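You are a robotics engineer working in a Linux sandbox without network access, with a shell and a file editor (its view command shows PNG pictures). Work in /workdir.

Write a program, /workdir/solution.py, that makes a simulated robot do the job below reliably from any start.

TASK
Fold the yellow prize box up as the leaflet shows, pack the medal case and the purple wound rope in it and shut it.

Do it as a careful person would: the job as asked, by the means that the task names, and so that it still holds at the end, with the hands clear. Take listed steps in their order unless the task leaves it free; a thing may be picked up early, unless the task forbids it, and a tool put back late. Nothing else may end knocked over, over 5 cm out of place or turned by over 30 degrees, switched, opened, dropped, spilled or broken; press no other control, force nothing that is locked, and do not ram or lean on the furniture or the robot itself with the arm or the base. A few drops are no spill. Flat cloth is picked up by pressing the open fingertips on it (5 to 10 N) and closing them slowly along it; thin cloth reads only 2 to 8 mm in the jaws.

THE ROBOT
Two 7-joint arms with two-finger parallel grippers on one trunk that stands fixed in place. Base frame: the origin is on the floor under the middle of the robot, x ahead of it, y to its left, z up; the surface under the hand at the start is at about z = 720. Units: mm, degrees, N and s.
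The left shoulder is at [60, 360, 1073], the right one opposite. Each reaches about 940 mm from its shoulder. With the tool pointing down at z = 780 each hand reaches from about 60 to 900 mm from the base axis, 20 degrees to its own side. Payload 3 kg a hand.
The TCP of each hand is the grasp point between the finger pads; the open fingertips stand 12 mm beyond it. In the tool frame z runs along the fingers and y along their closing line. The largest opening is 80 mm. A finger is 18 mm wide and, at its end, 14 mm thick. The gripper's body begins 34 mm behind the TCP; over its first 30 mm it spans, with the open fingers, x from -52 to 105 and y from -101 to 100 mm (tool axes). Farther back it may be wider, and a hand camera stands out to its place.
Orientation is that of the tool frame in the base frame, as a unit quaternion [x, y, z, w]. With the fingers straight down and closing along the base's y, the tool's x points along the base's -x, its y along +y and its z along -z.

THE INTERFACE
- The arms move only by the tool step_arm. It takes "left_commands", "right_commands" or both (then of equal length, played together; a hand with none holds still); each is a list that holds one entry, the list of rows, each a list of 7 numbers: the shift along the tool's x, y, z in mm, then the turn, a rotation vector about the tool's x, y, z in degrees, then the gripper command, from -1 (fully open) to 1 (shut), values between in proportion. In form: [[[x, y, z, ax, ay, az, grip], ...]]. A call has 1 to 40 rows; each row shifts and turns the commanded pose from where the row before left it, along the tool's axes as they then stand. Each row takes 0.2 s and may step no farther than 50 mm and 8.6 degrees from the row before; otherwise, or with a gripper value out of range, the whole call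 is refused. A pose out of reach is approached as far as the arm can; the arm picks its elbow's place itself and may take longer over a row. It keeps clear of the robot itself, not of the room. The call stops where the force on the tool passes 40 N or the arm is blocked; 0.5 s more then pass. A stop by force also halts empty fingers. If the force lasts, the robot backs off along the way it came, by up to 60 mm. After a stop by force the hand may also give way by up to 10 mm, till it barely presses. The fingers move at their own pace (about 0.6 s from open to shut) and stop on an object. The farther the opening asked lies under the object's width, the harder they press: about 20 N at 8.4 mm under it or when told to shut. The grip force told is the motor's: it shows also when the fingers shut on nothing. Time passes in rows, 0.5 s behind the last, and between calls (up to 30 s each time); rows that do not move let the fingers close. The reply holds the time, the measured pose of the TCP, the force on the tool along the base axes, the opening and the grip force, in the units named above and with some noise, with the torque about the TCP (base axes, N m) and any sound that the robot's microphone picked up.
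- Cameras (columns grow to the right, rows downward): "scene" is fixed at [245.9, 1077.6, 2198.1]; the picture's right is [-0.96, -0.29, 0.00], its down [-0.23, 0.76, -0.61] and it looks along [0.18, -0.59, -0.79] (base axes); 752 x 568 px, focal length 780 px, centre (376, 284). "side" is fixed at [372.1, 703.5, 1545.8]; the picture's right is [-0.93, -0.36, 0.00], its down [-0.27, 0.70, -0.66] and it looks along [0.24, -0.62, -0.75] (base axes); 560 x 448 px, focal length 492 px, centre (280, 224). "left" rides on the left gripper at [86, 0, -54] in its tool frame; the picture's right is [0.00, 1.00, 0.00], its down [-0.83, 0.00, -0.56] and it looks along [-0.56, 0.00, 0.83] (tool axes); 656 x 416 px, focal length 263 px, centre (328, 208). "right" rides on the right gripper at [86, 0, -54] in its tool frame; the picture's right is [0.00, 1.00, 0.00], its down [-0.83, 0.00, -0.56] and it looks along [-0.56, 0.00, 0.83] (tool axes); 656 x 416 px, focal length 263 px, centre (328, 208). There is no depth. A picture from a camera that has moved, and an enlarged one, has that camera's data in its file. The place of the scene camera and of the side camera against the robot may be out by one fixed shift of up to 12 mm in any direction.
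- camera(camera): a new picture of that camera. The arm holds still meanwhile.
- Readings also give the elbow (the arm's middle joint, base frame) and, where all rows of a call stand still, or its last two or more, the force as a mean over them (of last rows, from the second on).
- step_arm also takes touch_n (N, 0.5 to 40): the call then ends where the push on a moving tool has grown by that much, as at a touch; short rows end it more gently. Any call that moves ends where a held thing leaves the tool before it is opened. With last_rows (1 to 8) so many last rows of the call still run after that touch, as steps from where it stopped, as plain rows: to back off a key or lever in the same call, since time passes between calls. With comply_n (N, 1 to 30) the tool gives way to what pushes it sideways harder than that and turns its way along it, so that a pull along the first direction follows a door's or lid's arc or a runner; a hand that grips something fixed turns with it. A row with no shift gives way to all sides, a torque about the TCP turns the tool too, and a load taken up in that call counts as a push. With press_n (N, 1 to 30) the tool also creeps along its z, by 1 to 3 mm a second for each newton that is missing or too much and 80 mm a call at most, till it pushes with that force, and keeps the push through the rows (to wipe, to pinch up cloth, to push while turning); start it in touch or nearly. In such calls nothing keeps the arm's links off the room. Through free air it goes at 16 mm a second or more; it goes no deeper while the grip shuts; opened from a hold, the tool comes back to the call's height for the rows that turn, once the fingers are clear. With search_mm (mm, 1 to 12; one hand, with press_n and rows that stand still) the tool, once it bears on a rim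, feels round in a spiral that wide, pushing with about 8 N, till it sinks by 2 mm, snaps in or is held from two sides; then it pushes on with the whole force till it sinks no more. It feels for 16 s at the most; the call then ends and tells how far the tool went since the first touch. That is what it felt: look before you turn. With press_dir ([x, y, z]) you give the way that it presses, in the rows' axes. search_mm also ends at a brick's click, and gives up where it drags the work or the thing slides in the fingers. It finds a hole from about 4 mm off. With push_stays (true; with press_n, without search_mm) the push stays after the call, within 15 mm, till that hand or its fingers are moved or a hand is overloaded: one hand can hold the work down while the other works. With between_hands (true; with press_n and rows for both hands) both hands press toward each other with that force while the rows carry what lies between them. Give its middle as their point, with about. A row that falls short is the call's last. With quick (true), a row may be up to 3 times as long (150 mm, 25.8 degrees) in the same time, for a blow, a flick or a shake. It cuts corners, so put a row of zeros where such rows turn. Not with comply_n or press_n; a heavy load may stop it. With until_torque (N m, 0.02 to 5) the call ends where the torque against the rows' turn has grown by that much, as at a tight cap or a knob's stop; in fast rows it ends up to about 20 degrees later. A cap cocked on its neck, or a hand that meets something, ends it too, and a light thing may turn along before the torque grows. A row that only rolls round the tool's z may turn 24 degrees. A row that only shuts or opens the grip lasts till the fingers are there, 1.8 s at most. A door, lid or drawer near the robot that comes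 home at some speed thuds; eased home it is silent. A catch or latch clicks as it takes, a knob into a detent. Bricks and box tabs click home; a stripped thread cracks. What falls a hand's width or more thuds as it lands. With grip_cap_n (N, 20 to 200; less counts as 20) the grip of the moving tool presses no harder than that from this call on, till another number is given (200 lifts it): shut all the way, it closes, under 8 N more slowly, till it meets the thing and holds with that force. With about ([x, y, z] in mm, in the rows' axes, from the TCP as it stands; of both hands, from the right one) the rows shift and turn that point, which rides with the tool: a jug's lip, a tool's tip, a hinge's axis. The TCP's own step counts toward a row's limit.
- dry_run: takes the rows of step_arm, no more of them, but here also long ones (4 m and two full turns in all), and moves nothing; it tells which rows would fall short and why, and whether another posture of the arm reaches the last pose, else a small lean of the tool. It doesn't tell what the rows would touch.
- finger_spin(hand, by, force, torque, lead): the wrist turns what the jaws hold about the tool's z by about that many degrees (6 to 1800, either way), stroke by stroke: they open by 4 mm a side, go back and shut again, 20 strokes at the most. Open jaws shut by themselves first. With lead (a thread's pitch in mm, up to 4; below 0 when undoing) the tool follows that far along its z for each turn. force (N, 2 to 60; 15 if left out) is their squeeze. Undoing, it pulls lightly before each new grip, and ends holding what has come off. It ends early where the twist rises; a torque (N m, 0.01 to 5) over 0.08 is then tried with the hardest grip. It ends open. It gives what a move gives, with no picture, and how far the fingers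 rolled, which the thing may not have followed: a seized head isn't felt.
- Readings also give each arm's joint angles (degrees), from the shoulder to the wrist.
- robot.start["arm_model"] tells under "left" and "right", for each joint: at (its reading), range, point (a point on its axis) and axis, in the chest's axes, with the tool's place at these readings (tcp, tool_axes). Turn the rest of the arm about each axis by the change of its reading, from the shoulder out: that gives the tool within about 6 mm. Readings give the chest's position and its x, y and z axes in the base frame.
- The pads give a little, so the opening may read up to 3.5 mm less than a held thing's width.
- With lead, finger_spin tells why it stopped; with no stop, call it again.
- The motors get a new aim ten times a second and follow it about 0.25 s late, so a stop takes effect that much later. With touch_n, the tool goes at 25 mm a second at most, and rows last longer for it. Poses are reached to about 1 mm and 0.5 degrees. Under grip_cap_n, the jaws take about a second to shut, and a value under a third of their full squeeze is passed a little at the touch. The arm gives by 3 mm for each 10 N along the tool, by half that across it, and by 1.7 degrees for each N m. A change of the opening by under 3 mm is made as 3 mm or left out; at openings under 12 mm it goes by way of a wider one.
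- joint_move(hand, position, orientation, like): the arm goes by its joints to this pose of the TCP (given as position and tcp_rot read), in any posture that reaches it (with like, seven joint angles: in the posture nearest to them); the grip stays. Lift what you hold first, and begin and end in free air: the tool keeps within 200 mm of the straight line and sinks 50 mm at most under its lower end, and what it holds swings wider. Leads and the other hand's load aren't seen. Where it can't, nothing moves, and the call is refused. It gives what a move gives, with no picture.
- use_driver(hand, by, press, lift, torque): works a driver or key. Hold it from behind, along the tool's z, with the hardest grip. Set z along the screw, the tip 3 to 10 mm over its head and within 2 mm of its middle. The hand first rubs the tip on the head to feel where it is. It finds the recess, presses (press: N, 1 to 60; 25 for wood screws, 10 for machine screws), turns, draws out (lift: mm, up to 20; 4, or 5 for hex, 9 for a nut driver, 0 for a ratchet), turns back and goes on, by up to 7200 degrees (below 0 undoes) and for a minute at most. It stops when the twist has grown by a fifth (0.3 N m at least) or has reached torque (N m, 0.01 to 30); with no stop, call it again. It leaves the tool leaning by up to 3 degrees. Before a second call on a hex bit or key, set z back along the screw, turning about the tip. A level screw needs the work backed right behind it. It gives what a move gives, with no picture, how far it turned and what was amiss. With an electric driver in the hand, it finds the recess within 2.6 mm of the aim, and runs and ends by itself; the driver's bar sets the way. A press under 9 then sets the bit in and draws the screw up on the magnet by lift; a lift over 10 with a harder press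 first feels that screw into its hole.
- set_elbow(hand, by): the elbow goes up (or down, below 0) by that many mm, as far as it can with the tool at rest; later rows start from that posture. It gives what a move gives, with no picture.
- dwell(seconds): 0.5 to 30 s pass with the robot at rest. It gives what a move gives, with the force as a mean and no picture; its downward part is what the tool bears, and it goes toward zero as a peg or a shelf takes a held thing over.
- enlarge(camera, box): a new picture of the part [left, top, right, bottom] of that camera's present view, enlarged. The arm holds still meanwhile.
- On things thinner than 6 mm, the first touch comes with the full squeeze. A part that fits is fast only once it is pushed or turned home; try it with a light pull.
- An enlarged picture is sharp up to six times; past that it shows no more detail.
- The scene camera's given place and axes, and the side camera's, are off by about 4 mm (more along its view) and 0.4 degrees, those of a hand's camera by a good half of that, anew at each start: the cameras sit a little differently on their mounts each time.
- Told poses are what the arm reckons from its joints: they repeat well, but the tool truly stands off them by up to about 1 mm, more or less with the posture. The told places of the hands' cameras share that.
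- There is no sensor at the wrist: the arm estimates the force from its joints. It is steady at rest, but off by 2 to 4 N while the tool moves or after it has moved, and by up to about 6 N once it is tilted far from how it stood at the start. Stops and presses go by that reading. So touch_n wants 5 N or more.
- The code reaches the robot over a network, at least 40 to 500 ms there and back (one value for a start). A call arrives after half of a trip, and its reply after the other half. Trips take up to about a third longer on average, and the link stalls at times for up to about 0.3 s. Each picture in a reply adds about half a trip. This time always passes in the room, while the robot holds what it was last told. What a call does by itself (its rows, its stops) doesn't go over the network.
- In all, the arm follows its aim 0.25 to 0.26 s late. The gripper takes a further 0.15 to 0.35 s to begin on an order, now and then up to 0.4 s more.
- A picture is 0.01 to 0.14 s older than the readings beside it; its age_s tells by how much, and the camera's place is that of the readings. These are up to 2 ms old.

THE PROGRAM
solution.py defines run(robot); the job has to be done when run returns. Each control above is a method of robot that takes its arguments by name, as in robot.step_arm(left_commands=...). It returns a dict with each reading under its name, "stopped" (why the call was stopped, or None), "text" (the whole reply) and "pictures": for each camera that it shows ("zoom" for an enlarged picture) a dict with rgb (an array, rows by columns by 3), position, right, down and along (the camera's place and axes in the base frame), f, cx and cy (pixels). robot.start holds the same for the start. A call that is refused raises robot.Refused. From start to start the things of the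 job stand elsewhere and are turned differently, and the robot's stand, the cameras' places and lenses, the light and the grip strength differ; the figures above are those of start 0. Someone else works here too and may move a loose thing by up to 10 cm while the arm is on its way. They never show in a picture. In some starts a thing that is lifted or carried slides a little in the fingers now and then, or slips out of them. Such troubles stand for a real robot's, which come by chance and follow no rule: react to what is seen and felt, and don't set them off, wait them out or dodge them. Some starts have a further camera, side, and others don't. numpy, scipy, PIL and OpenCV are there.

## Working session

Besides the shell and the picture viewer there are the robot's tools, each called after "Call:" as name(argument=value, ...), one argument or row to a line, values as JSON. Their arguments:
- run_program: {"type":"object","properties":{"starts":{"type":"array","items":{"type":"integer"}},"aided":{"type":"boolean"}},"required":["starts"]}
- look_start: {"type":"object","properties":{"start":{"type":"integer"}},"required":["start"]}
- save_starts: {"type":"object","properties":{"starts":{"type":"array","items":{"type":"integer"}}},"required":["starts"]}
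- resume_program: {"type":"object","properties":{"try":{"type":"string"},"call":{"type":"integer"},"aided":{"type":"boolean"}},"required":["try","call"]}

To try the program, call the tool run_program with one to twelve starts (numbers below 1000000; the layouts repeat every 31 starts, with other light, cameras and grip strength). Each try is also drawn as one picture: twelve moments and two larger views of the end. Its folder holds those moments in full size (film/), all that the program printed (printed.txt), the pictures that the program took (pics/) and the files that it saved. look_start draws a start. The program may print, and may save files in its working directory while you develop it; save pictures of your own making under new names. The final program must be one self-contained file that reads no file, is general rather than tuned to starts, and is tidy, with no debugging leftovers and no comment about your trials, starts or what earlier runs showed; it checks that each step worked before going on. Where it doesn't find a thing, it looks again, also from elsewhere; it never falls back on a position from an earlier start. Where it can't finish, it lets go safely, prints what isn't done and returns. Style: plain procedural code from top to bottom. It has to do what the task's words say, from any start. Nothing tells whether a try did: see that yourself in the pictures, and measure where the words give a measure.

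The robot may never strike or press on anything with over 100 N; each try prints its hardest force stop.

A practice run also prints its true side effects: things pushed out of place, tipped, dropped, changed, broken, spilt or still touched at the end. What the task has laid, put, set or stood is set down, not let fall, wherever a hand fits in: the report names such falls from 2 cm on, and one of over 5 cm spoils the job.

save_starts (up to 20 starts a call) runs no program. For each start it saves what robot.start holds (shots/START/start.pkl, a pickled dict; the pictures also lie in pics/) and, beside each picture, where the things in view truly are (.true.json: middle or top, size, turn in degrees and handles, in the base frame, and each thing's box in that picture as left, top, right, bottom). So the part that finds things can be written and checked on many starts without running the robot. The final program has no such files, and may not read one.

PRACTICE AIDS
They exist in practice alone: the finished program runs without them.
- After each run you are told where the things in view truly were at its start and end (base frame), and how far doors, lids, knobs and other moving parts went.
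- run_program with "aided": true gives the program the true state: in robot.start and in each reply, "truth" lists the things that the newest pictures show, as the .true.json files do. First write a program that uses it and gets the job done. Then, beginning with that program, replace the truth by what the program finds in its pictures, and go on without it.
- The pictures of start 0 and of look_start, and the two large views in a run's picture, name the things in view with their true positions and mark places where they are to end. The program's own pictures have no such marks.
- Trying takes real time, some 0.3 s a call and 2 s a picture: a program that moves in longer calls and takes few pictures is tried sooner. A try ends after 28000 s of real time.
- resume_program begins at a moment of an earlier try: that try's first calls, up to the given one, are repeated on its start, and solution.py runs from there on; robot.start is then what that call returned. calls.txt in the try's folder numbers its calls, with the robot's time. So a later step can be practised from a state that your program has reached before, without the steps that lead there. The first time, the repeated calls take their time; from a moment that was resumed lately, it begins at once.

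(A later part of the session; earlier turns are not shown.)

```bash
cd /workdir; cat src/d_fold.py
```

```text
# ---------------------------------------------------------------- sliding the blank

def slide_blank(middle, yaw):
    """Slide the flat blank under two fingertips till its middle is at that place, at that yaw."""
    goal = np.array([*middle, TABLE]) - rz(yaw) @ [0, 20, 0]
    for _ in range(12):
        pivot = in_room((0, 30, 0))
        turning = wrap(yaw - box["yaw"])
        if np.linalg.norm(goal - pivot) < 15 and abs(turning) < 6:
            return
        way = np.array([*middle, TABLE]) - in_room(BLANK_MIDDLE)
        turning = 0 if np.linalg.norm(way) > 60 else np.clip(1.1 * turning, -56, 56)
        way = np.array([*middle, TABLE]) - rz(box["yaw"] + turning) @ [0, 20, 0] - pivot

        def finger(side, height):
            swing = rz(-turning / 2)
            axes = swing @ turn((1, 0, 0), 15 * side) @ DOWN
            return pivot + swing @ [0, -115 * side, height] - 12 * axes[:, 2], axes, 0

        try:
            hover({hand: finger(side, 80) for hand, side in SIDES.items()})
            move_both({hand: [finger(side, 25), slowly(finger(side, 10), 30)] for hand, side in SIDES.items()})
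            move_both({hand: (None,) for hand in SIDES}, wait=8, press_n=4)
            move_both({hand: [(pivot + way * part + rz(turning * part) @ (aim[hand][0] - pivot),
                               rz(turning * part) @ aim[hand][1]) for part in np.linspace(0, 1, 7)[1:]]
                       for hand in SIDES}, speed=35, spin=15, press_n=4)
        except Miss:
            pass
        survey()
    raise Miss("the blank does not slide to the work place")


def front_wall_y():
    return on_panel("front wall", 0, -105)[1]


def carry_blank(x, y, yaw):
    """Take the blank by its front wall and slide it to that place and yaw."""
    for _ in range(4):
        turning = wrap(yaw - box["yaw"])
        if np.hypot(x - box["x"], y - box["y"]) < 10 and abs(turning) < 5:
            return
        axes = hand_axes(-90)
        pivot = in_room(BLANK_MIDDLE)
        way = in_room(BLANK_MIDDLE, {"x": x, "y": y, "yaw": yaw}) - pivot
        try:
            hover({"left": tips(-30, front_wall_y(), 110, axes, 40), "right": over_table((480, -330), 320, 60)})
            move("left", tips(-30, front_wall_y(), 45, axes))
            pinch("left", 200)
            position, axes, _ = aim["left"]
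            move("left", [(pivot + way * part + rz(turning * part) @ (position - pivot) + [0, 0, 1.5],
                            rz(turning * part) @ axes) for part in np.linspace(0, 1, 7)], speed=90)
            move("left", shifted("left", z=-1.5))
            box.update(x=x, y=y, yaw=yaw)
        except Miss:
            pass
        set_jaws("left", 40)
        survey("front wall")
    raise Miss("the blank does not follow its front wall")


# ---------------------------------------------------------------- folding flaps

FINGERTIP = np.array([(x, y, z) for y in (-13, 13) for x, z in ((-9, -2), (9, -2), (-7, 0), (7, 0))])


def pinch(hand, force, waypoint=(None, None)):
    """Shut the jaws on card, and make sure that it is between them."""
    move(hand, (*waypoint[:2], 0), speed=20, wait=6, grip_cap_n=force)
    if jaw_gap(hand) < 1.2:
        raise Miss(f"the {hand} hand pinched nothing")


def hold_flat(hand, x, y, axes, opening, force):
    """Hold flat card down under the open fingertips."""
    z = CARD - min((axes @ [a, b, 0])[2] for a in (-8, 8) for b in (-opening / 2 - 13, opening / 2 + 13))
    move(hand, [tips(x, y, z + 18, axes, opening), slowly(tips(x, y, z + 3, axes), 30),
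                slowly(tips(x, y, z - force / 3.5, axes), 6)], wait=2)


def against_flap(crease, out, length, axes, angle, overlap):
    """Where the shut fingertips bear on a flap raised by that angle, reaching in over its edge."""
    corners = FINGERTIP @ axes.T
    up = np.array([0, 0, 1.0])
    normal = out * sin(angle) - up * cos(angle)
    radial = out * cos(angle) + up * sin(angle)
    edge = crease + up * CARD / 2 + radial * length
    down = axes[:, 2]
    if down @ normal > 0:
        face = np.cross(np.cross(down, out), down)
        face /= np.linalg.norm(face)
        return edge + normal * CARD / 2 * (angle > 45) + down * overlap - face * (corners @ face).min()
    depth = corners @ normal
    weight = np.exp((depth.min() - depth) / 1.5)
    corner = weight @ corners / weight.sum()
    corner += normal * (depth.min() - corner @ normal)
    return edge - radial * overlap + normal * CARD / 2 - out * (corner @ out) - up * corner[2]


def peel_flap(hand, crease, out, length, axes, hold, force, top, tilt):
    """Push the shut fingers against a flat flap's cut edge, and lift it by friction."""
    def beyond_edge(gap, z):
        return tips(*(crease + out * (length + 13 + gap))[:2], z, axes, 0)

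    move(hand, [beyond_edge(6, 20), slowly(beyond_edge(6, 3), 30)])
    move(hand, slowly(beyond_edge(6, -4), 6), touch_n=5)
    level = measured_tips(hand)[2] + 0.3
    if level > 2:
        raise Miss("the finger came down on the card")
    inward = along(hand, -out)
    move(hand, beyond_edge(6, level), speed=15)
    hold()
    for _ in range(4):
        move(hand, beyond_edge(2, level), speed=15)
        stay(hand, 6, press_n=force, press_dir=inward)
        offset = (measured_tips(hand) - crease) @ out - 13 - length
        if offset < -9:
            raise Miss("the finger missed the flap's edge")
        arc = []
        for angle in (2, 4, 7, 10, 14, 18, 22, 26, 30, *range(35, top + 1, 5)):
            leant = turn((-out[1], out[0], 0), np.interp(length * sin(angle), [3, 22], [0, tilt])) @ axes
            point = against_flap(crease, out, length, leant, angle, CARD / 2) + out * offset
            arc.append(tips(point[0], point[1], point[2] + level, leant, 0))
        move(hand, arc, speed=35, wait=2, press_n=force, press_dir=inward)
        overshoot = (in_box(arc[-1][0]) - in_box(aim[hand][0])) @ out
        move(hand, shifted(hand, *out * (length * (1 - cos(top)) + 8 + max(overshoot, 0))), speed=60)
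        if overshoot < 6:
            return
        move(hand, [beyond_edge(6, 20), slowly(beyond_edge(6, 3), 30), slowly(beyond_edge(6, level), 6)],
             speed=60)


def fold_flap(hand, crease, out, length, axes_at, start, final, overlap, creep):
    """Push a raised flap well past upright, so that it springs back to about upright."""
    def at(angle, reach):
        return tips(*against_flap(crease, out, length, axes_at(angle), angle, reach), axes_at(angle), 0)

    def forward(angle):
        return at(angle, min(overlap + creep * max(0, angle - 112), length * sin(min(angle, 90)) - 5))

    start = min(start, max(start - 8, 15))
    position, axes, _ = forward(start)
    clear = rz(box["yaw"]) @ out * 8
    move(hand, [(position + 2 * clear + [0, 0, 40], axes, 0), (position + clear + [0, 0, 12],),
                slowly((position + clear, None, None), 30)])
    move(hand, [forward(angle) for angle in (*np.arange(start, final, 5), final)], speed=50, wait=27)
    move(hand, [at(angle, overlap + creep * (final - 112)) for angle in np.arange(final, 79, -5)], speed=50)
    move(hand, shifted(hand, *out * 15))


def back_off(hand, x=0, y=0, z=0):
    """After a miss, draw a hand away along the box's axes."""
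    take_aim(hand)
    try:
        move(hand, shifted(hand, x, y, z), speed=60)
    except Miss:
        pass


FRONT_EARS = ("left front ear", "right front ear")


def raise_front_wall():
    crease, out = np.array([55, -55.5, 0]), np.array([0, -1.0, 0])
    holding = hand_axes(-180, 0, 18)
    for _ in range(8):
        if box["front wall"] > 83:
            return
        try:
            if box["front wall"] < 12:
                hover({"left": tips(-20, 8, 60, holding, 80), "right": tips(55, -145, 60, hand_axes(-90), 0)})
                peel_flap("right", crease, out, 66.8, hand_axes(-90),
                          lambda: hold_flat("left", -20, 8, holding, 80, 21), force=8, top=45, tilt=20)
            else:
                pushing = hand_axes(0, 0, -27)
                hover({"left": tips(-20, 38, 90, holding, 80), "right": tips(55, -150, 110, pushing, 0)})
                hold_flat("left", -20, 38, holding, 80, 21)
                fold_flap("right", crease, out, 66.8, lambda angle: pushing, box["front wall"],
                          final=158, overlap=10, creep=0.25)
        except Miss:
            back_off("right", y=-40)
        survey("front wall", *FRONT_EARS * (box["front wall"] >= 12))
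    raise Miss("the front wall does not stand")


def fold_back_ear(side):
    worker, holder = hands_for(side)
    ear = worker + " back ear"
    crease, out = np.array([100.0 * side, 84, 0]), np.array([side, 0.0, 0])
    holding = hand_axes(-90, -14, 0, side)

    def hold():
        hold_flat(holder, -55 * side, 100, holding, 40, 15)

    for _ in range(8):
        if box[ear] > 84:
            return
        try:
            hover({holder: tips(-55 * side, 100, 80, holding, 40), worker: tips(170 * side, 84, 80, hand_axes(), 0)})
            if box[ear] < 13:
                peel_flap(worker, crease, out, 50, hand_axes(), hold, force=7, top=50, tilt=10)
            else:
                hold()
                fold_flap(worker, crease, out, 50,
                          lambda angle: hand_axes(0, np.interp(angle, [90, 150], [0, 12]), 0, side),
                          box[ear], final=158, overlap=8, creep=0.15)
        except Miss:
            back_off(worker, x=40 * side)
        survey(ear)
    raise Miss(f"the {ear} does not stand")


def over_front_wall(side):
    """Where the hand that steadies the front wall waits while the hand at that side works."""
    return tips(-40 * side, front_wall_y(), 110, hand_axes(-90, -15, -4, side), 40)


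def pinch_front_wall(side):
    holder = hands_for(side)[1]
    axes = hand_axes(-90, -15, -4, side)
    move(holder, tips(-30 * side, front_wall_y(), 44, axes))
    pinch(holder, 30, tips(-30 * side, -58.3, 44, axes))


def fold_front_ear(side):
    worker, holder = hands_for(side)
    ear = worker + " front ear"

    def at(angle, z=42):
        stand_off = CARD / 2 + 9 * abs(sin(angle)) + 13 * abs(cos(angle))
        x, y = np.array([100, -58.3]) + 32 * unit(angle) + stand_off * unit(angle - 90)
        return tips(side * x, y, z, hand_axes(90, 10, 0, side), 0)

    for _ in range(4):
        if box[ear] > 82:
            return
        try:
            hover({holder: over_front_wall(side), worker: at(-50, 110)})
            pinch_front_wall(side)
            move(worker, [at(angle) for angle in (*range(-50, 158, 10), 158)], speed=50, wait=20)
            move(worker, [at(angle) for angle in range(150, 69, -10)] + [at(70, 100)], speed=60)
        except Miss:
            back_off(worker, z=60)
        set_jaws(holder, 50)
        survey(ear, "front wall")
    raise Miss(f"the {ear} does not stay in")


# ---------------------------------------------------------------- the side walls

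def at_side(side, point, lean, opening):
    """Fingertips at a point (out from the middle, up) of the box's cross section, jaws along X."""
    return tips(side * point[0], -5, point[1], hand_axes(0, lean, 0, side), opening)


def under_side_flap(side, angle, lean, opening, overlap, gap=0):
    """The edge of the side flap, raised by that angle, lies on the back of the inner finger."""
    edge = np.array([103.2, CARD / 2]) + (137.3 + gap) * unit(angle)
    return at_side(side, edge - overlap * unit(90 - lean) + (opening / 2 + 13.5) * unit(-lean), lean, opening)


def on_inner_wall(side, outer, bend, reach, lean, opening):
    """The inner fingertip bears on the inner wall, which is bent over from the outer wall."""
    point = (np.array([103.2, CARD / 2]) + 67.1 * unit(outer) + 6.8 * unit(outer + bend / 2)
             + reach * unit(outer + bend) + 8.9 * unit(outer + bend - 90))
    return at_side(side, point - 6 * unit(90 - lean) + (opening / 2 + 6.5) * unit(-lean), lean, opening)


def crease_side_flap(side):
    """Tip the blank up, get a finger under the side flap and bend it till it stays off the table."""
    worker, holder = hands_for(side)
    wall = worker + " outer wall"

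    def under(angle, gap=0):
        return under_side_flap(side, angle, 30, 0, 9, gap)

    for _ in range(5):
        if box[wall] > 15:
            return
        try:
            hover({holder: over_front_wall(side), worker: under(25, 50)})
            pinch_front_wall(side)
            low = aim[holder][0]
            move_both({holder: (low + [0, 0, 48],), worker: under(9, 25)}, speed=50)
            move(worker, under(11, 2.5), speed=30)
            move_both({holder: [(low + [0, 0, 30],), (low,)], worker: [under(11, 2.5), under(11)]}, speed=30)
            move(worker, [under(angle, np.interp(angle, [11, 30], [0, 0.5])) for angle in (*range(15, 61, 5), 62)],
                 speed=50, wait=5)
            move(worker, [under(angle) for angle in (55, 45, 35, 25)] + [under(20, 15)], speed=60)
        except Miss:
            back_off(worker, x=40 * side)
            back_off(holder, z=min(0, 44 - measured_tips(holder)[2]))
        set_jaws(holder, 50)
        survey(wall, "front wall")
    raise Miss(f"the {wall} does not stay off the table")


def raise_back_wall(side):
    """Take the back ear at that side, swing the back wall up by it, and keep hold of it."""
    holder = hands_for(side)[0]
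    ear = holder + " back ear"

    def at(angle, opening):
        state = {**box, "back wall": angle, ear: 90}
        axes = turn((1, 0, 0), angle) @ hand_axes(0, 0, 64)
        return tips(*on_panel(ear, side * 132.6, 95, state), axes, opening)

    start = box["back wall"]
    change_posture(holder, viewpoint(holder), ELBOW_UP)
    position, axes, _ = at(start, 30)
    hover({holder: [tips(110 * side, 0, 150, hand_axes(), 30), (position + [0, 0, 60], axes)]})
    move(holder, (position,))
    pinch(holder, 200)
    move(holder, [at(angle, 0) for angle in (*np.arange(start + 5, 86, 5), 88)])
    box["back wall"] = 88


def roll_side_wall(side):
    """Stand the side flap up and turn its inner wall down over the two ears."""
    worker = hands_for(side)[0]
    start = min(box[worker + " outer wall"], 30)
    hover({worker: under_side_flap(side, 38, 25, 50, 18, 50)})
    move(worker, under_side_flap(side, start, 25, 50, 18, 22))
    move(worker, [under_side_flap(side, angle, 25, 50, 18) for angle in np.arange(start + 2, 66, 5)]
         + [on_inner_wall(side, angle, 0, 55, 25, 50) for angle in range(70, 91, 5)], speed=60)
    move(worker, [on_inner_wall(side, 90, bend, np.interp(bend, [0, 90], [55, 42]),
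                                np.interp(bend, [30, 90], [25, 20]), 50) for bend in range(10, 91, 10)], speed=50)
    move(worker, at_side(side, (90, 28), 20, 50), speed=40)
    move(worker, at_side(side, (90, 28), 18, 36), speed=30, wait=2)


def latch_side_wall(side):
    """Squeeze the rolled wall together and push it down till its tabs click into the floor."""
    worker = hands_for(side)[0]
    clicks = link["clicks"]
    move(worker, at_side(side, (90, 29), -12, None), speed=30, spin=20)
    move(worker, at_side(side, (103, 29), -12, 0), speed=15, wait=5, grip_cap_n=200)
    for opening in (9.7, 9.3, 10, 9.7):
        move(worker, at_side(side, (100, 28), 0, None), speed=30, spin=15, grip_cap_n=20)
        try:
            set_jaws(worker, opening)
            move(worker, at_side(side, (100, 23), 0, None), speed=15)
            stay(worker, 10, press_n=30)
            move(worker, at_side(side, (100, 27), 0, None), speed=30)
        except Miss:
            pass
        set_jaws(worker, 0, wait=4)
        if link["clicks"] > clicks:
            box.update({"front wall": 90, "back wall": 90, worker + " front ear": 90, worker + " back ear": 90,
                        worker + " outer wall": 90, worker + " wall top": 90, worker + " inner wall": 90})
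            return
    raise Miss(f"the tabs of the {worker} wall do not click")


def withdraw(side):
    """Let go of the wall or ear at that side and take the hand out of the other one's way."""
    hand = hands_for(side)[0]
    set_jaws(hand, 30)
    position, axes, _ = aim[hand]
    move(hand, [(position - 60 * axes[:, 2],), tips(200 * side, -20, 150, hand_axes())])


def build_first_side(table_edge):
    raise_back_wall(-1)
    if box["x"] < table_edge + 45:
        way = table_edge + 55 - box["x"]
        move("left", (aim["left"][0] + [way, 0, 0],), speed=40)
        box["x"] += way
    locate_box(("right",), ("back wall",))
    roll_side_wall(1)
    withdraw(-1)
    latch_side_wall(1)
    way = max(540, table_edge + 110) - box["x"]
    move("right", [shifted("right", z=2), (aim["right"][0] + [way, 0, 2],), (aim["right"][0] + [way, 0, 0],)], speed=80)
    box["x"] += way
    withdraw(1)
    survey("left outer wall")


def build_second_side():
    hover({"right": [tips(100, -40, 200, hand_axes(), 30), tips(100, -5, 110, hand_axes())]})
    move("right", tips(100, -5, 32, hand_axes()))
    pinch("right", 30)
    locate_box(("left",), ())
    roll_side_wall(-1)
    withdraw(1)
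    latch_side_wall(-1)
    withdraw(-1)
    survey("lid")
```

```bash
cd /workdir; cat src/c_vision.py
```

```text
# ---------------------------------------------------------------- pictures

POSE = {"x": 20, "y": 20, "yaw": 10}  # how far a fit may take the box from where it begins
mounts = {hand: np.zeros(6) for hand in SIDES}  # the shift and turn of each camera off its told place


def project(view, points):
    """The pixels at which points of the room show."""
    seen = (points - view["position"]) @ view["axes"].T - mounts[view["hand"]][:3]
    seen = seen + np.cross(np.radians(mounts[view["hand"]][3:]), seen)
    return seen[:, :2] / np.maximum(seen[:, 2:], 5) * view["f"] + view["centre"]


def on_level(view, pixels, height):
    """The places, that high over the table, which show at these pixels."""
    rays = np.c_[(pixels - view["centre"]) / view["f"], np.ones(len(pixels))]
    rays = (rays - np.cross(np.radians(mounts[view["hand"]][3:]), rays)) @ view["axes"]
    eye = view["position"] + mounts[view["hand"]][:3] @ view["axes"]
    return eye[:2] + rays[:, :2] * (TABLE + height - eye[2]) / np.minimum(rays[:, 2:], -0.05)


def table_grid(xs, ys):
    return np.array([(x, y, TABLE) for x in xs for y in ys])


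def sample(image, pixels):
    pixels = pixels.astype(np.float32)
    return cv2.remap(image, pixels[..., 0], pixels[..., 1], cv2.INTER_LINEAR)


def fill(image, pixels, value):
    cv2.fillConvexPoly(image, cv2.convexHull(np.round(pixels * 16).astype(np.int32)), value, shift=4)


def unhidden(view):
    """The part of a picture that no hand hides."""
    clear = np.zeros(view["rgb"].shape[:2], np.float32)
    clear[2:-2, 2:-2] = 1
    for hand in SIDES:
        position, axes = measured(hand)
        gap = jaw_gap(hand) / 2
        parts = [[(x, s * (gap + y), z) for x in (-11, 11) for y, z in ((-2, 14), (-2, -7), (17, 14), (30, -22),
                                                                         (30, -40), (6, -40))] for s in (-1, 1)]
        if hand != view["hand"]:
            parts += [[(x, y, z) for x in (-35, 35) for y in (-105, 105) for z in (-30, -150)],
                      [(x, y, z) for x in (-60, 115) for y in (-30, 30) for z in (-40, -100)],
                      [(x, y, z) for x in (-55, 55) for y in (-55, 55) for z in (-110, -270)]]
        for part in parts:
            points = position + np.array(part) @ axes.T
            if ((points - view["position"]) @ view["axes"][2]).min() > 10:
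                fill(clear, project(view, points), 0)
    return clear


def look(hand):
    """A picture from that hand's camera, balanced so that the table is grey, and sorted by colour."""
    picture = photo(hand)
    rgb = picture["rgb"].astype(np.float32)
    view = {"hand": hand, "rgb": rgb, "position": np.array(picture["position"], float), "f": picture["f"],
            "axes": np.array([picture[name] for name in ("right", "down", "along")], float),
            "centre": np.array([picture["cx"], picture["cy"]]) - 0.5}
    view["clear"] = unhidden(view)
    table = project(view, table_grid(np.arange(440, 710, 8), np.arange(-400, 470, 8)))[None]
    grey = sample(rgb, table)[sample(view["clear"], table) == 1]
    grey = grey[np.ptp(grey, axis=1) < 0.35 * grey.max(1)]
    if len(grey) > 50:
        rgb *= np.median(grey[:, 1:2] / grey, axis=0)
    red, green, blue = rgb.transpose(2, 0, 1)
    view["chroma"] = np.maximum(np.minimum(red, green) - blue, 0)
    view["yellow"] = np.clip((view["chroma"] / (rgb.max(2) + 8) - 0.3) / 0.14, 0, 1)
    view["bluish"] = (blue - green) / (rgb.max(2) + 15)
    neutral = cv2.dilate((view["bluish"] > 0.2).astype(np.uint8), np.ones((3, 3), np.uint8))
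    view["votes"] = ((2 * view["yellow"] - 1) * view["clear"] * (1 - neutral))[::2, ::2].ravel()
    view["weight"] = np.maximum(view["votes"], 0)
    view["shade"] = view["weight"] * np.log(red + green + 10)[::2, ::2].ravel()
    return view


# ---------------------------------------------------------------- finding the box

def faces(view, state):
    """From far to near, each panel's name and its outline, on the face turned to the camera."""
    eye = (view["position"] - in_room((0, 0, 0), state)) @ rz(state["yaw"])
    found = []
    for name, (axes, shift) in folded(state).items():
        top = (eye - shift) @ axes[:, 2] > CARD / 2
        flat = np.c_[PANELS[name][3], np.full(len(PANELS[name][3]), CARD * top)]
        corners = flat @ axes.T + shift
        found.append((-np.linalg.norm(corners.mean(0) - eye), name, flat, corners))
    found.sort(key=lambda face: face[0])
    pixels = project(view, in_room(np.vstack([face[3] for face in found]), state))
    outlines = np.split(pixels, np.cumsum([len(face[3]) for face in found])[:-1])
    return [(name, flat, outline) for (_, name, flat, _), outline in zip(found, outlines)]


def drawn(view, state, step=1):
    """The box as the camera would see it: each pixel holds the number of its panel, or 0."""
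    image = np.zeros(view["clear"][::step, ::step].shape, np.uint8)
    for number, (_, _, outline) in enumerate(faces(view, state), 1):
        fill(image, outline / step, number)
    return image


def likeness(views, state):
    """How well a state covers the yellow in the pictures, with an even shade on each panel."""
    total = 0
    for view in views:
        panel = drawn(view, state, 2).ravel()
        inside = np.flatnonzero(panel)
        weight, shade = (np.bincount(panel[inside], view[name][inside]) for name in ("weight", "shade"))
        spread = (view["shade"][inside] ** 2 / (view["weight"][inside] + 1e-6)).sum()
        spread -= (shade ** 2 / (weight + 1e-6)).sum()
        total += view["votes"][inside].sum() - 2 * spread
    return total


def climb(views, state, steps):
    """Change the named parts of a state by these steps, then by finer ones, while it gets more alike."""
    best = likeness(views, state)
    for scale in (1, 0.5, 0.25):
        better = True
        while better:
            better = False
            for name, step in steps.items():
                for sign in (-1, 1):
                    trial = {**state, name: state[name] + sign * step * scale}
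                    score = likeness(views, trial)
                    if score > best + 1:
                        state, best, better = trial, score, True
    return state


def sweep_creases(views, state, creases):
    for name in creases:
        least = -30 if "ear" in name or "lid" in name or name == "tuck flap" else 0
        trials = [state] + [{**state, name: float(angle)} for angle in range(least, 126, 5)]
        state = max(trials, key=lambda trial: likeness(views, trial) - 0.05 * abs(trial[name] - state[name]))
    return state


def search_table(views, state):
    """Try the box at every yaw over the largest patch of yellow."""
    def middle(view, mask):
        return on_level(view, np.argwhere(mask * view["clear"])[::5, ::-1], 0).mean(0)

    patches = []
    for view in views:
        count, patch, sizes, _ = cv2.connectedComponentsWithStats((view["yellow"] > 0.5).astype(np.uint8))
        if count > 1:
            patches.append((sizes[1:, 4].max(), view, patch == 1 + sizes[1:, 4].argmax()))
    if not patches:
        return state
    _, view, patch = max(patches, key=lambda entry: entry[0])
    target = middle(view, patch)
    trials = []
    for yaw in range(-180, 180, 10):
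        trial = {**state, "x": target[0], "y": target[1], "yaw": float(yaw)}
        for _ in range(2):
            mask = drawn(view, trial) > 0
            if (mask * view["clear"]).any():
                trial["x"], trial["y"] = np.array([trial["x"], trial["y"]]) + target - middle(view, mask)
        trials.append(trial)
    trials.sort(key=lambda trial: -likeness(views, trial))
    trials = [climb(views, trial, {"x": 10, "y": 10, "yaw": 5}) for trial in trials[:3]]
    return max(trials, key=lambda trial: likeness(views, trial))


def match_edges(view, state, reach):
    """Look for the yellow's rim across the box's outline.

    Returns, for each panel, points of its outline with the pixels found and their normals, and
    how many points were looked for.
    """
    panel = drawn(view, state).astype(np.float32)
    clear = cv2.erode(view["clear"], np.ones((2 * reach + 3,) * 2, np.uint8))
    offsets = np.arange(-reach - 1, reach + 1.1, 0.5)
    matches, wanted = {}, 0
    for number, (name, flat, outline) in enumerate(faces(view, state), 1):
        way, flat_way = np.roll(outline, -1, 0) - outline, np.roll(flat, -1, 0) - flat
        lengths = np.linalg.norm(way, axis=1)
        places = [(k, part) for k, length in enumerate(lengths) for part in np.arange(3, length - 2, 3) / length]
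        if not places:
            continue
        edge, part = np.array([k for k, _ in places]), np.array([[part] for _, part in places])
        pixels, points = outline[edge] + part * way[edge], flat[edge] + part * flat_way[edge]
        normals = way[edge, ::-1] * [1, -1] / lengths[edge, None]
        normals *= np.sign(((pixels - outline.mean(0)) * normals).sum(1, keepdims=True))
        across = pixels[:, None] + normals[:, None] * offsets[:, None]
        panels = sample(panel, across)
        rim = ((panels[:, offsets >= 2] == 0).all(1) & (panels[:, offsets == -1.5] == number).all(1)
               & (sample(clear, pixels[None])[0] == 1))
        chroma = sample(view["chroma"], across)
        drop = np.maximum(chroma[:, :-4] - chroma[:, 4:], 0) * (1 - sample(view["yellow"], across + 2.5 * normals[:, None])[:, 2:-2])
        near = np.abs(offsets[2:-2] - offsets[2:-2][drop.argmax(1)][:, None]) <= 1.5
        drop = np.maximum(chroma[:, :-4] - chroma[:, 4:], 0) ** 2 * near
        found = pixels + normals * ((drop @ offsets[2:-2]) / (drop.sum(1) + 1e-6))[:, None]
        good = rim & (drop.max(1) > 10 ** 2)
        wanted += rim.sum()
        if good.any():
            matches[name] = (points[good], found[good], normals[good])
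    return matches, wanted


def edge_errors(views, matches, state):
    places = folded(state)
    errors = [np.zeros(0)]
    for view, found in zip(views, matches):
        if found:
            points = np.vstack([flat @ places[name][0].T + places[name][1] for name, (flat, _, _) in found.items()])
            pixels, normals = (np.vstack([match[k] for match in found.values()]) for k in (1, 2))
            errors.append(((project(view, in_room(points, state)) - pixels) * normals).sum(1))
    return np.concatenate(errors)


def fit_outline(views, state, slack, with_mounts=False):
    """Fit the state's parts, each within about its slack, to the box's outline in the pictures.

    Returns the state and the share of the outline that lies where it says.
    """
    start = np.array([state[name] for name in slack])
    spread = np.r_[list(slack.values()), ([2.5] * 3 + [0.25] * 3) * 2 * with_mounts]
    change = np.zeros(len(spread))

    def changed(change):
        for hand, mount in zip(SIDES, (change * spread)[len(slack):].reshape(-1, 6)):
            mounts[hand] = mount
        return {**state, **dict(zip(slack, start + (change * spread)[:len(slack)]))}

    for reach in (6, 4, 3):
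        matches, wanted = zip(*(match_edges(view, changed(change), reach) for view in views))

        def errors(change):
            off = edge_errors(views, matches, changed(change))
            return np.r_[0.25 * reach * np.arctan(off / (0.3 * reach)), change]

        change = least_squares(errors, change, method="lm", xtol=1e-4, ftol=1e-4).x
    state = changed(change)
    return state, (np.abs(edge_errors(views, matches, state)) < 1.5).sum() / max(sum(wanted), 60)


def fit_box(views, state, creases):
    pose = {"x": 8, "y": 8, "yaw": 4}
    state = sweep_creases(views, climb(views, state, pose), creases)
    if creases:
        state = climb(views, sweep_creases(views, climb(views, state, pose), creases), dict.fromkeys(creases, 4))
    slack = {name: 3.0 if name in creases else 0.7 for name in CREASES if name in creases or 10 < state[name] != 90}
    fitted, share = fit_outline(views, state, {**POSE, **slack})
    return {**state, **{name: fitted[name] for name in (*POSE, *creases)}}, share
def locate_box(hands, creases):
    """Find the box from where the hands are. Returns the views, or None if it isn't made out."""
    views = [look(hand) for hand in hands]
    state, share = fit_box(views, box, creases)
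    if share < 0.8:
        state, share = max((state, share), fit_box(views, search_table(views, box), creases), key=lambda fit: fit[1])
    if share < 0.6:
        state, share = fit_box(views, state, [name for name in CREASES if name in creases or box[name] != 90])
        if share < 0.75:
            return None
    box.update(state)
    return views


# ---------------------------------------------------------------- looking

def viewpoint(hand, yaw=80, distance=200, height=320):
    """A waypoint from which the hand's camera looks down on the box from its own side."""
    side = SIDES[hand]
    middle = np.clip(in_room(BLANK_MIDDLE if box["back wall"] < 45 else (0, 20, 0))[:2], [420, -130], [600, 150])
    place = middle - distance * unit(side * yaw)
    place[1] = middle[1] - side * max(abs(place[1] - middle[1]), 150)
    return over_table(place, height, side * yaw, 80)


def go_to_viewpoints(*stand):
    hover({hand: viewpoint(hand, *stand) for hand in SIDES})
    for hand in SIDES:
        change_posture(hand, viewpoint(hand, *stand), ELBOW_OUT)


def survey(*creases):
    """Lift the hands to their viewpoints; find the box anew, with the angles of these creases."""
    rise(SIDES, 150 if box["back wall"] < 25 else 270)
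    for stand in ((80, 200, 320), (60, 260, 400), (100, 170, 400)):
        go_to_viewpoints(*stand)
        views = locate_box(SIDES, creases)
        if views:
            return views
    raise Miss("the box is not to be seen")


def survey_from_sides(*creases):
    """The same for hands that are held level."""
    hover({hand: tips(side * 230, -6, max(measured_tips(hand)[2], 130), hand_axes(-90, 86, 0, side), 80)
           for hand, side in SIDES.items()})
    for x, y, z, lean in ((230, -40, 240, 60), (290, -70, 300, 65), (250, 0, 300, 55)):
        hover({hand: tips(side * x, y, z, hand_axes(-90, lean, 0, side)) for hand, side in SIDES.items()})
        if locate_box(SIDES, creases):
            return
    raise Miss("the box is not to be seen")


def find_table_edge(views):
    """The x at which the bright table top begins."""
    xs, ys = np.arange(240, 520, 2), np.arange(-300, 301, 10)
    steps = []
    for view in views:
        pixels = project(view, table_grid(xs, ys)).reshape(len(xs), len(ys), 2)
        bright = np.log(sample(view["rgb"][..., 2], pixels) + 20)
        usable = sample(view["clear"] * (view["yellow"] < 0.9), pixels) == 1
        steps.append(np.minimum(bright[4:] - bright[:-4], 0.5) * usable[4:] * usable[:-4])
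    return float(xs[2 + np.hstack(steps).sum(1).argmax()])


def first_look():
    """Find the blank, use it to true up the cameras, and note the items. Returns the table's edge."""
    rise(SIDES, 300)
    for height in (320, 400, 360):
        go_to_viewpoints(80, 200, height)
        views = [look(hand) for hand in SIDES]
        box.update(search_table(views, box))
        for stand in ((105, 170, 250), (20, 250, 280), (60, 200, 320)):
            hover({hand: viewpoint(hand, *stand) for hand in SIDES})
            views += [look(hand) for hand in SIDES]
        state, share = fit_outline(views, climb(views, box, {"x": 4, "y": 4, "yaw": 2}), POSE, with_mounts=True)
        if share > 0.8:
            box.update(state)
            for item in HAND_FOR:
                note_item(item, views)
            return find_table_edge(views)
        mounts.update({hand: np.zeros(6) for hand in SIDES})
    raise Miss("the views of the blank do not agree")
```

```bash
cd /workdir; cat src/e_pack.py src/f_shut.py src/g_main.py
```

```text
# ---------------------------------------------------------------- the medal case and the rope

MEDAL, ROPE = "medal case", "purple wound rope"
HAND_FOR = {MEDAL: "right", ROPE: "left"}
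PARKING = {MEDAL: np.array([600, -310]), ROPE: np.array([610, 405])}  # clear of where the blank turns
items = {}  # for each item, the place to grip it and the direction of its length


def spot(view, item, lift=0):
    """Where a picture shows an item that lies that high: the place to grip it, and its heading."""
    red, green, blue = cv2.blur(view["rgb"], (3, 3)).transpose(2, 0, 1)
    coloured = (cv2.blur(view["bluish"], (3, 3)) > 0.22) & (view["clear"] > 0)
    purple = coloured & (red - green > 0.15 * blue + 3)
    _, patch = cv2.connectedComponents(cv2.morphologyEx(coloured.astype(np.uint8), cv2.MORPH_CLOSE, np.ones((5, 5))))
    for number in 1 + np.argsort(-np.bincount(patch.ravel())[1:])[:12]:
        pixels = np.argwhere((patch == number) & coloured)
        if len(pixels) < 60:
            break
        places = on_level(view, pixels[:, ::-1], lift + (14 if item == MEDAL else 22))
        handle = purple[tuple(pixels.T)]
        middle, sides, heading = cv2.minAreaRect(places.astype(np.float32))
        if item == MEDAL and handle.mean() < 0.12 and 40 < min(sides) < 72 and 60 < max(sides) < 95:
            return np.array(middle), heading + 90 * (sides[1] > sides[0])
        if item == ROPE and 0.12 < handle.mean() < 0.7 and 40 < min(sides) < 85 and 90 < max(sides) < 180:
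            winding = np.median(places[~handle], axis=0)
            for _ in range(3):
                winding = places[~handle & (np.linalg.norm(places - winding, axis=1) < 42)].mean(0)
            way = winding - places[handle].mean(0)
            return winding, np.degrees(np.arctan2(way[1], way[0]))
    return None


def note_item(item, views):
    """Note an item's place as the nearest of the cameras that show it sees it."""
    seen = [(np.linalg.norm(view["position"][:2] - found[0]), found) for view in views
            if (found := spot(view, item)) and 280 < found[0][0] < 880 and abs(found[0][1]) < 680]
    if seen:
        items[item] = min(seen, key=lambda entry: entry[0])[1]


def find_item(item):
    """Look down on an item from close by; where it isn't there, look the table over from high up."""
    hand = HAND_FOR[item]
    for x, y in ((450, 300), (520, 420), (420, 200), (580, 300), (450, 300), (520, 420)):
        if item not in items:
            rise(SIDES, 270)
            hover({each: over_table((x, -side * y), 400, 0, 80) for each, side in SIDES.items()})
            note_item(item, [look(each) for each in SIDES])
        if item in items:
            place = items.pop(item)[0]
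            by_lid = box["back wall"] > 25 and np.linalg.norm(in_box([*place, TABLE])) < 230
            hover({hand: over_table(place, 250 if by_lid else 150, 0, 80)})
            note_item(item, [look(hand)])
            if item in items and np.linalg.norm(items[item][0] - place) < 35:
                return
    raise Miss(f"the {item} is not to be seen")


def is_packed(item, views):
    """Whether the views show the item lying between the box's walls."""
    for view in views:
        found = spot(view, item, 3 if item == MEDAL else 20)
        if found:
            reach = (28 if item == MEDAL else 62) * unit(found[1])
            ends = in_box([[*found[0] + reach, TABLE], [*found[0] - reach, TABLE]])
            return bool((np.abs(ends[:, :2]) < [93, 54]).all())
    return False


def grip_across(item):
    """Take an item across its width. Returns the hand's yaw."""
    hand = HAND_FOR[item]
    yaw = wrap(items[item][1], -10 * SIDES[hand], 180)
    place = items[item][0]
    hover({hand: over_table(place, 60, yaw, 80)})
    if move(hand, over_table(place, 5, yaw), touch_n=8):
        raise Miss(f"a finger came down on the {item}")
    shut_on(item, 45, 62)
    return yaw


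def grip_rope_by_its_winding():
    """Take the rope from one side by the two ends of its winding, so that the jaws close along it."""
    place, heading = items[ROPE]
    yaw = wrap(heading + 90, 0, 180)
    hover({"left": over_table(place - 44 * unit(yaw), 60, yaw, 80)})
    if move("left", over_table(place - 44 * unit(yaw), 4.5, yaw), touch_n=8):
        raise Miss("a finger came down on the rope")
    move("left", over_table(place - 29 * unit(yaw), 4.5, yaw), speed=20)
    shut_on(ROPE, 54, 68)


def shut_on(item, least, most):
    hand = HAND_FOR[item]
    set_jaws(hand, 0, wait=6, grip_cap_n=200)
    if not least < jaw_gap(hand) < most:
        raise Miss(f"the {item} is not in the jaws")


def holds_item(hand):
    return aim[hand][2] == 0 and jaw_gap(hand) > 30


def put_away(item):
    """Let go of an item; if it is still in the air, set it down beside the box first."""
    hand = HAND_FOR[item]
    take_aim(hand)
    if holds_item(hand) and measured_tips(hand)[2] > 14:
        place = aim[hand][0][:2]
        if box["back wall"] > 45 and abs(measured_tips(hand)[0]) < 260:
            rise([hand], 105)
            place = PARKING[item]
            move(hand, (np.r_[place, aim[hand][0][2]],))
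        move(hand, (np.r_[place, TABLE + 14],), touch_n=5)
    let_go_of(item)


def let_go_of(item):
    hand = HAND_FOR[item]
    set_jaws(hand, 80, wait=4)
    rise([hand], 120)


def park(item):
    """Set an item down out of the way, lengthwise from the robot."""
    hand, goal = HAND_FOR[item], PARKING[item]
    for _ in range(6):
        find_item(item)
        place = items[item][0]
        if place[0] > goal[0] - 25 and (place[1] - goal[1]) * np.sign(goal[1]) > -20:
            return
        try:
            yaw = grip_across(item)
            move(hand, [over_table(place, 22, yaw), over_table(goal, 22, 0)])
            move(hand, slowly(over_table(goal, 2, 0), 12), touch_n=5)
        except Miss:
            pass
        items[item] = (aim[hand][0][:2], 0)
        put_away(item)
    raise Miss(f"the {item} is still in the way")


def pack(item):
    hand = HAND_FOR[item]
    side = SIDES[hand]
    y = -8 if item == MEDAL else -35
    for _ in range(6):
        find_item(item)
        try:
            if item == MEDAL:
                grip_across(item)
            else:
                grip_rope_by_its_winding()
            move(hand, [shifted(hand, z=18), tips(280 * side, -35, 22, hand_axes()),
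                        tips(230 * side, -35, 92, hand_axes()), tips(0, y, 92, hand_axes())])
            move(hand, [tips(0, y, 40, hand_axes()), slowly(tips(0, y, 15, hand_axes()), 10)], touch_n=6)
            if measured_tips(hand)[2] > 36:
                raise Miss(f"the {item} does not go down into the box")
            let_go_of(item)
            move(hand, shifted(hand, y=-30))
        except Miss:
            put_away(item)
        views = survey()
        if is_packed(item, views):
            return
        del items[item]
        note_item(item, views)
    raise Miss(f"the {item} is not in the box")


# ---------------------------------------------------------------- shutting the lid

LID_HINGE = np.array([55.5, 68.4])  # Y and Z
LID_LENGTH = 107.7


def from_side(side, x, point, roll, opening):
    """A level hand that points in from that side, its fingertips at x and at a point (Y, Z)."""
    return tips(side * x, point[0], point[1], turn((1, 0, 0), roll) @ hand_axes(-90, 90, 0, side), opening)


def forward(angle):
    """The direction (Y, Z) that leans that far from upright toward the front."""
    return unit(angle + 90)


def over_wall(side, x, z):
    return tips(side * x, -6, z, hand_axes(-90, 86, 0, side), 70)


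def hold_wall_down(side):
    hand = hands_for(side)[0]
    hover({hand: [over_wall(side, 200, 100), over_wall(side, 130, 88)]})
    move(hand, [over_wall(side, 97, 84), slowly(over_wall(side, 97, 80), 15)])
    stay(hand, 8, press_n=25, push_stays=True, press_dir=along(hand, [0, 0, -1.0]))


def release_wall(side):
    hand = hands_for(side)[0]
    move(hand, [over_wall(side, 97, 88), over_wall(side, 200, 100)])


def turn_hands_level():
    hover({hand: tips(side * 300, -80, 300, hand_axes(), 80) for hand, side in SIDES.items()})
    for hand, side in SIDES.items():
        change_posture(hand, from_side(side, 280, (-60, 260), 0, 80), HAND_LEVEL)
    survey_from_sides()


def fold_wing(side):
    """Sweep the lid's wing round with the front finger and squeeze it against the lid."""
    worker = hands_for(side)[0]
    wing = worker + " lid wing"

    def sweep(angle, radius=35, behind=0):
        x, y = np.array([92, 55.5]) + radius * unit(-angle) + (CARD / 2 + 7 * abs(cos(angle))) * unit(90 - angle)
        return from_side(side, x, (y + 47 + behind, 130), 0, 80)

    for _ in range(4):
        if box[wing] > 84:
            return
        try:
            hold_wall_down(-side)
            hover({worker: sweep(0, 90, 10)})
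            move(worker, sweep(0, 35, 10))
            move(worker, [sweep(angle) for angle in range(0, 141, 10)], speed=60)
            x, y, _ = measured_tips(worker) * [side, 1, 1]
            move(worker, [from_side(side, x, (max(57 - opening / 2, y - 40 + opening / 2), 130), 0, opening)
                          for opening in (70, 60, 50, 40, 30, 22, 15, 8)], speed=40, wait=15)
            move(worker, [from_side(side, x, (57 - opening / 2, 130), 0, opening) for opening in (20, 40, 60, 80)]
                 + [from_side(side, 130, (17, 130), 0, 80)], speed=50)
        except Miss:
            set_jaws(worker, 80)
            back_off(worker, x=80 * side)
        release_wall(-side)
        survey_from_sides(wing, "lid")
    raise Miss(f"the {wing} does not stay in")


def crease_tuck_flap():
    def at(angle, opening, x=66):
        crease = LID_HINGE + LID_LENGTH * forward(box["lid"])
        return from_side(-1, x, crease + 42 * forward(box["lid"] + angle), box["lid"] + angle, opening)

    for _ in range(3):
        start = box["tuck flap"]
        if start > 30:
            return
        try:
            hold_wall_down(1)
            hover({"left": at(start, 30, 140)})
            move("left", at(start, 30))
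            pinch("left", 30)
            move("left", [at(angle, 0) for angle in (*np.arange(start, 86, 10), 86)], wait=10)
            move("left", [at(angle, 0) for angle in (76, 66, 56, 45)])
        except Miss:
            pass
        set_jaws("left", 24)
        back_off("left", x=-70)
        release_wall(1)
        survey_from_sides("tuck flap", "lid")
    raise Miss("the tuck flap does not stay bent")


def behind_lid(lid):
    return LID_HINGE + (LID_LENGTH - 42) * forward(lid) + CARD / 2 * forward(lid - 90)


def astride_lid(lid, tuck, x=64, clear=0):
    """One finger behind the lid and one on the tuck flap: the waypoint, and the hand's roll."""
    on_tuck = (LID_HINGE + LID_LENGTH * forward(lid) + 34 * forward(lid + tuck)
               + CARD / 2 * forward(lid + tuck - 90))
    span = on_tuck - behind_lid(lid)
    roll = wrap(np.degrees(np.arctan2(-span[0], span[1])) - 90)
    middle = behind_lid(lid) + span / 2 + (9 + clear) * forward(roll)
    return from_side(-1, x, middle, roll, min(80, np.linalg.norm(span))), roll


def on_lid(lid, roll, opening):
    return from_side(-1, 64, behind_lid(lid) + opening / 2 * forward(roll + 90) + 9 * forward(roll), roll, opening)


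def tuck_lid_in():
    """Squeeze the tuck flap under the lid, bring the lid down till the flap is inside, and push on."""
    lid, tuck = box["lid"], box["tuck flap"]
    hold_wall_down(1)
    hover({"left": astride_lid(lid, tuck, 140, 10)[0]})
    move("left", [astride_lid(lid, tuck, 64, 10)[0], slowly(astride_lid(lid, tuck)[0], 30)])
    move("left", [astride_lid(*angles)[0] for angles in zip(np.linspace(lid + 2, max(lid + 2, 21), 10),
                                                            np.linspace(tuck + 7, 113, 10))],
         speed=15, spin=10, wait=3)
    move("left", [astride_lid(angle, 113)[0] for angle in range(65, int(max(lid, 21)), -5)][::-1],
         speed=40, spin=20, wait=1)
    (_, _, opening), roll = astride_lid(65, 113)
    move("left", [on_lid(65 + k, roll - 3 * k, opening + 6 * k) for k in range(1, 6)], speed=15, wait=3)
    move("left", [on_lid(angle, 0, 80) for angle in (72, 75, 80)], speed=30)
    move("left", [on_lid(angle, 0, 80) for angle in (85, 88)], speed=20, wait=5)


def press_lid():
    axes = hand_axes(-90, 15, 0, -1)
    hover({"left": [tips(-60, -40, 160, hand_axes(-90, 45, 0, -1), 0), tips(0, -40, 110, axes)]})
    move("left", tips(0, -40, 84, axes))
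    move("left", slowly(tips(0, -40, 66, axes), 8), touch_n=9)
    stay("left", 10)
    move("left", [tips(0, -40, 120, axes), tips(-150, -40, 160, hand_axes(-90, 45, 0, -1))])


def shut_lid():
    for _ in range(3):
        if box["lid"] < 75:
            try:
                tuck_lid_in()
                move("left", shifted("left", z=60))
                box.update({"lid": 87, "tuck flap": 90})
            except Miss:
                set_jaws("left", 80)
            back_off("left", x=-100)
            release_wall(1)
            survey_from_sides("lid", "tuck flap")
        if box["lid"] >= 75:
            press_lid()
            survey_from_sides("lid")
        if box["lid"] > 88:
            return
    raise Miss("the lid does not stay shut")


# ---------------------------------------------------------------- the job

def connect(robot):
    link.update(robot=robot, reply=robot.start, clicks=0)
    box.update({name: 0.0 for name in CREASES}, x=490.0, y=20.0, yaw=-90.0)
    for hand in SIDES:
        aim[hand] = (*measured(hand), 80)


def fold_box():
    table_edge = first_look()
    park(MEDAL)
    park(ROPE)
    survey()
    slide_blank((max(480, table_edge + 120), 60), 0)
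    raise_front_wall()
    carry_blank(max(440, table_edge + 70), 45, -90)
    for side in (1, -1):
        fold_back_ear(side)
    for side in (1, -1):
        fold_front_ear(side)
    for side in (1, -1):
        crease_side_flap(side)
    carry_blank(min(box["x"], 455), box["y"], -90)
    build_first_side(table_edge)
    build_second_side()


def pack_box():
    pack(MEDAL)
    pack(ROPE)


def shut_box():
    turn_hands_level()
    fold_wing(1)
    fold_wing(-1)
    crease_tuck_flap()
    shut_lid()


def run(robot):
    connect(robot)
    fold_box()
    pack_box()
    shut_box()
```

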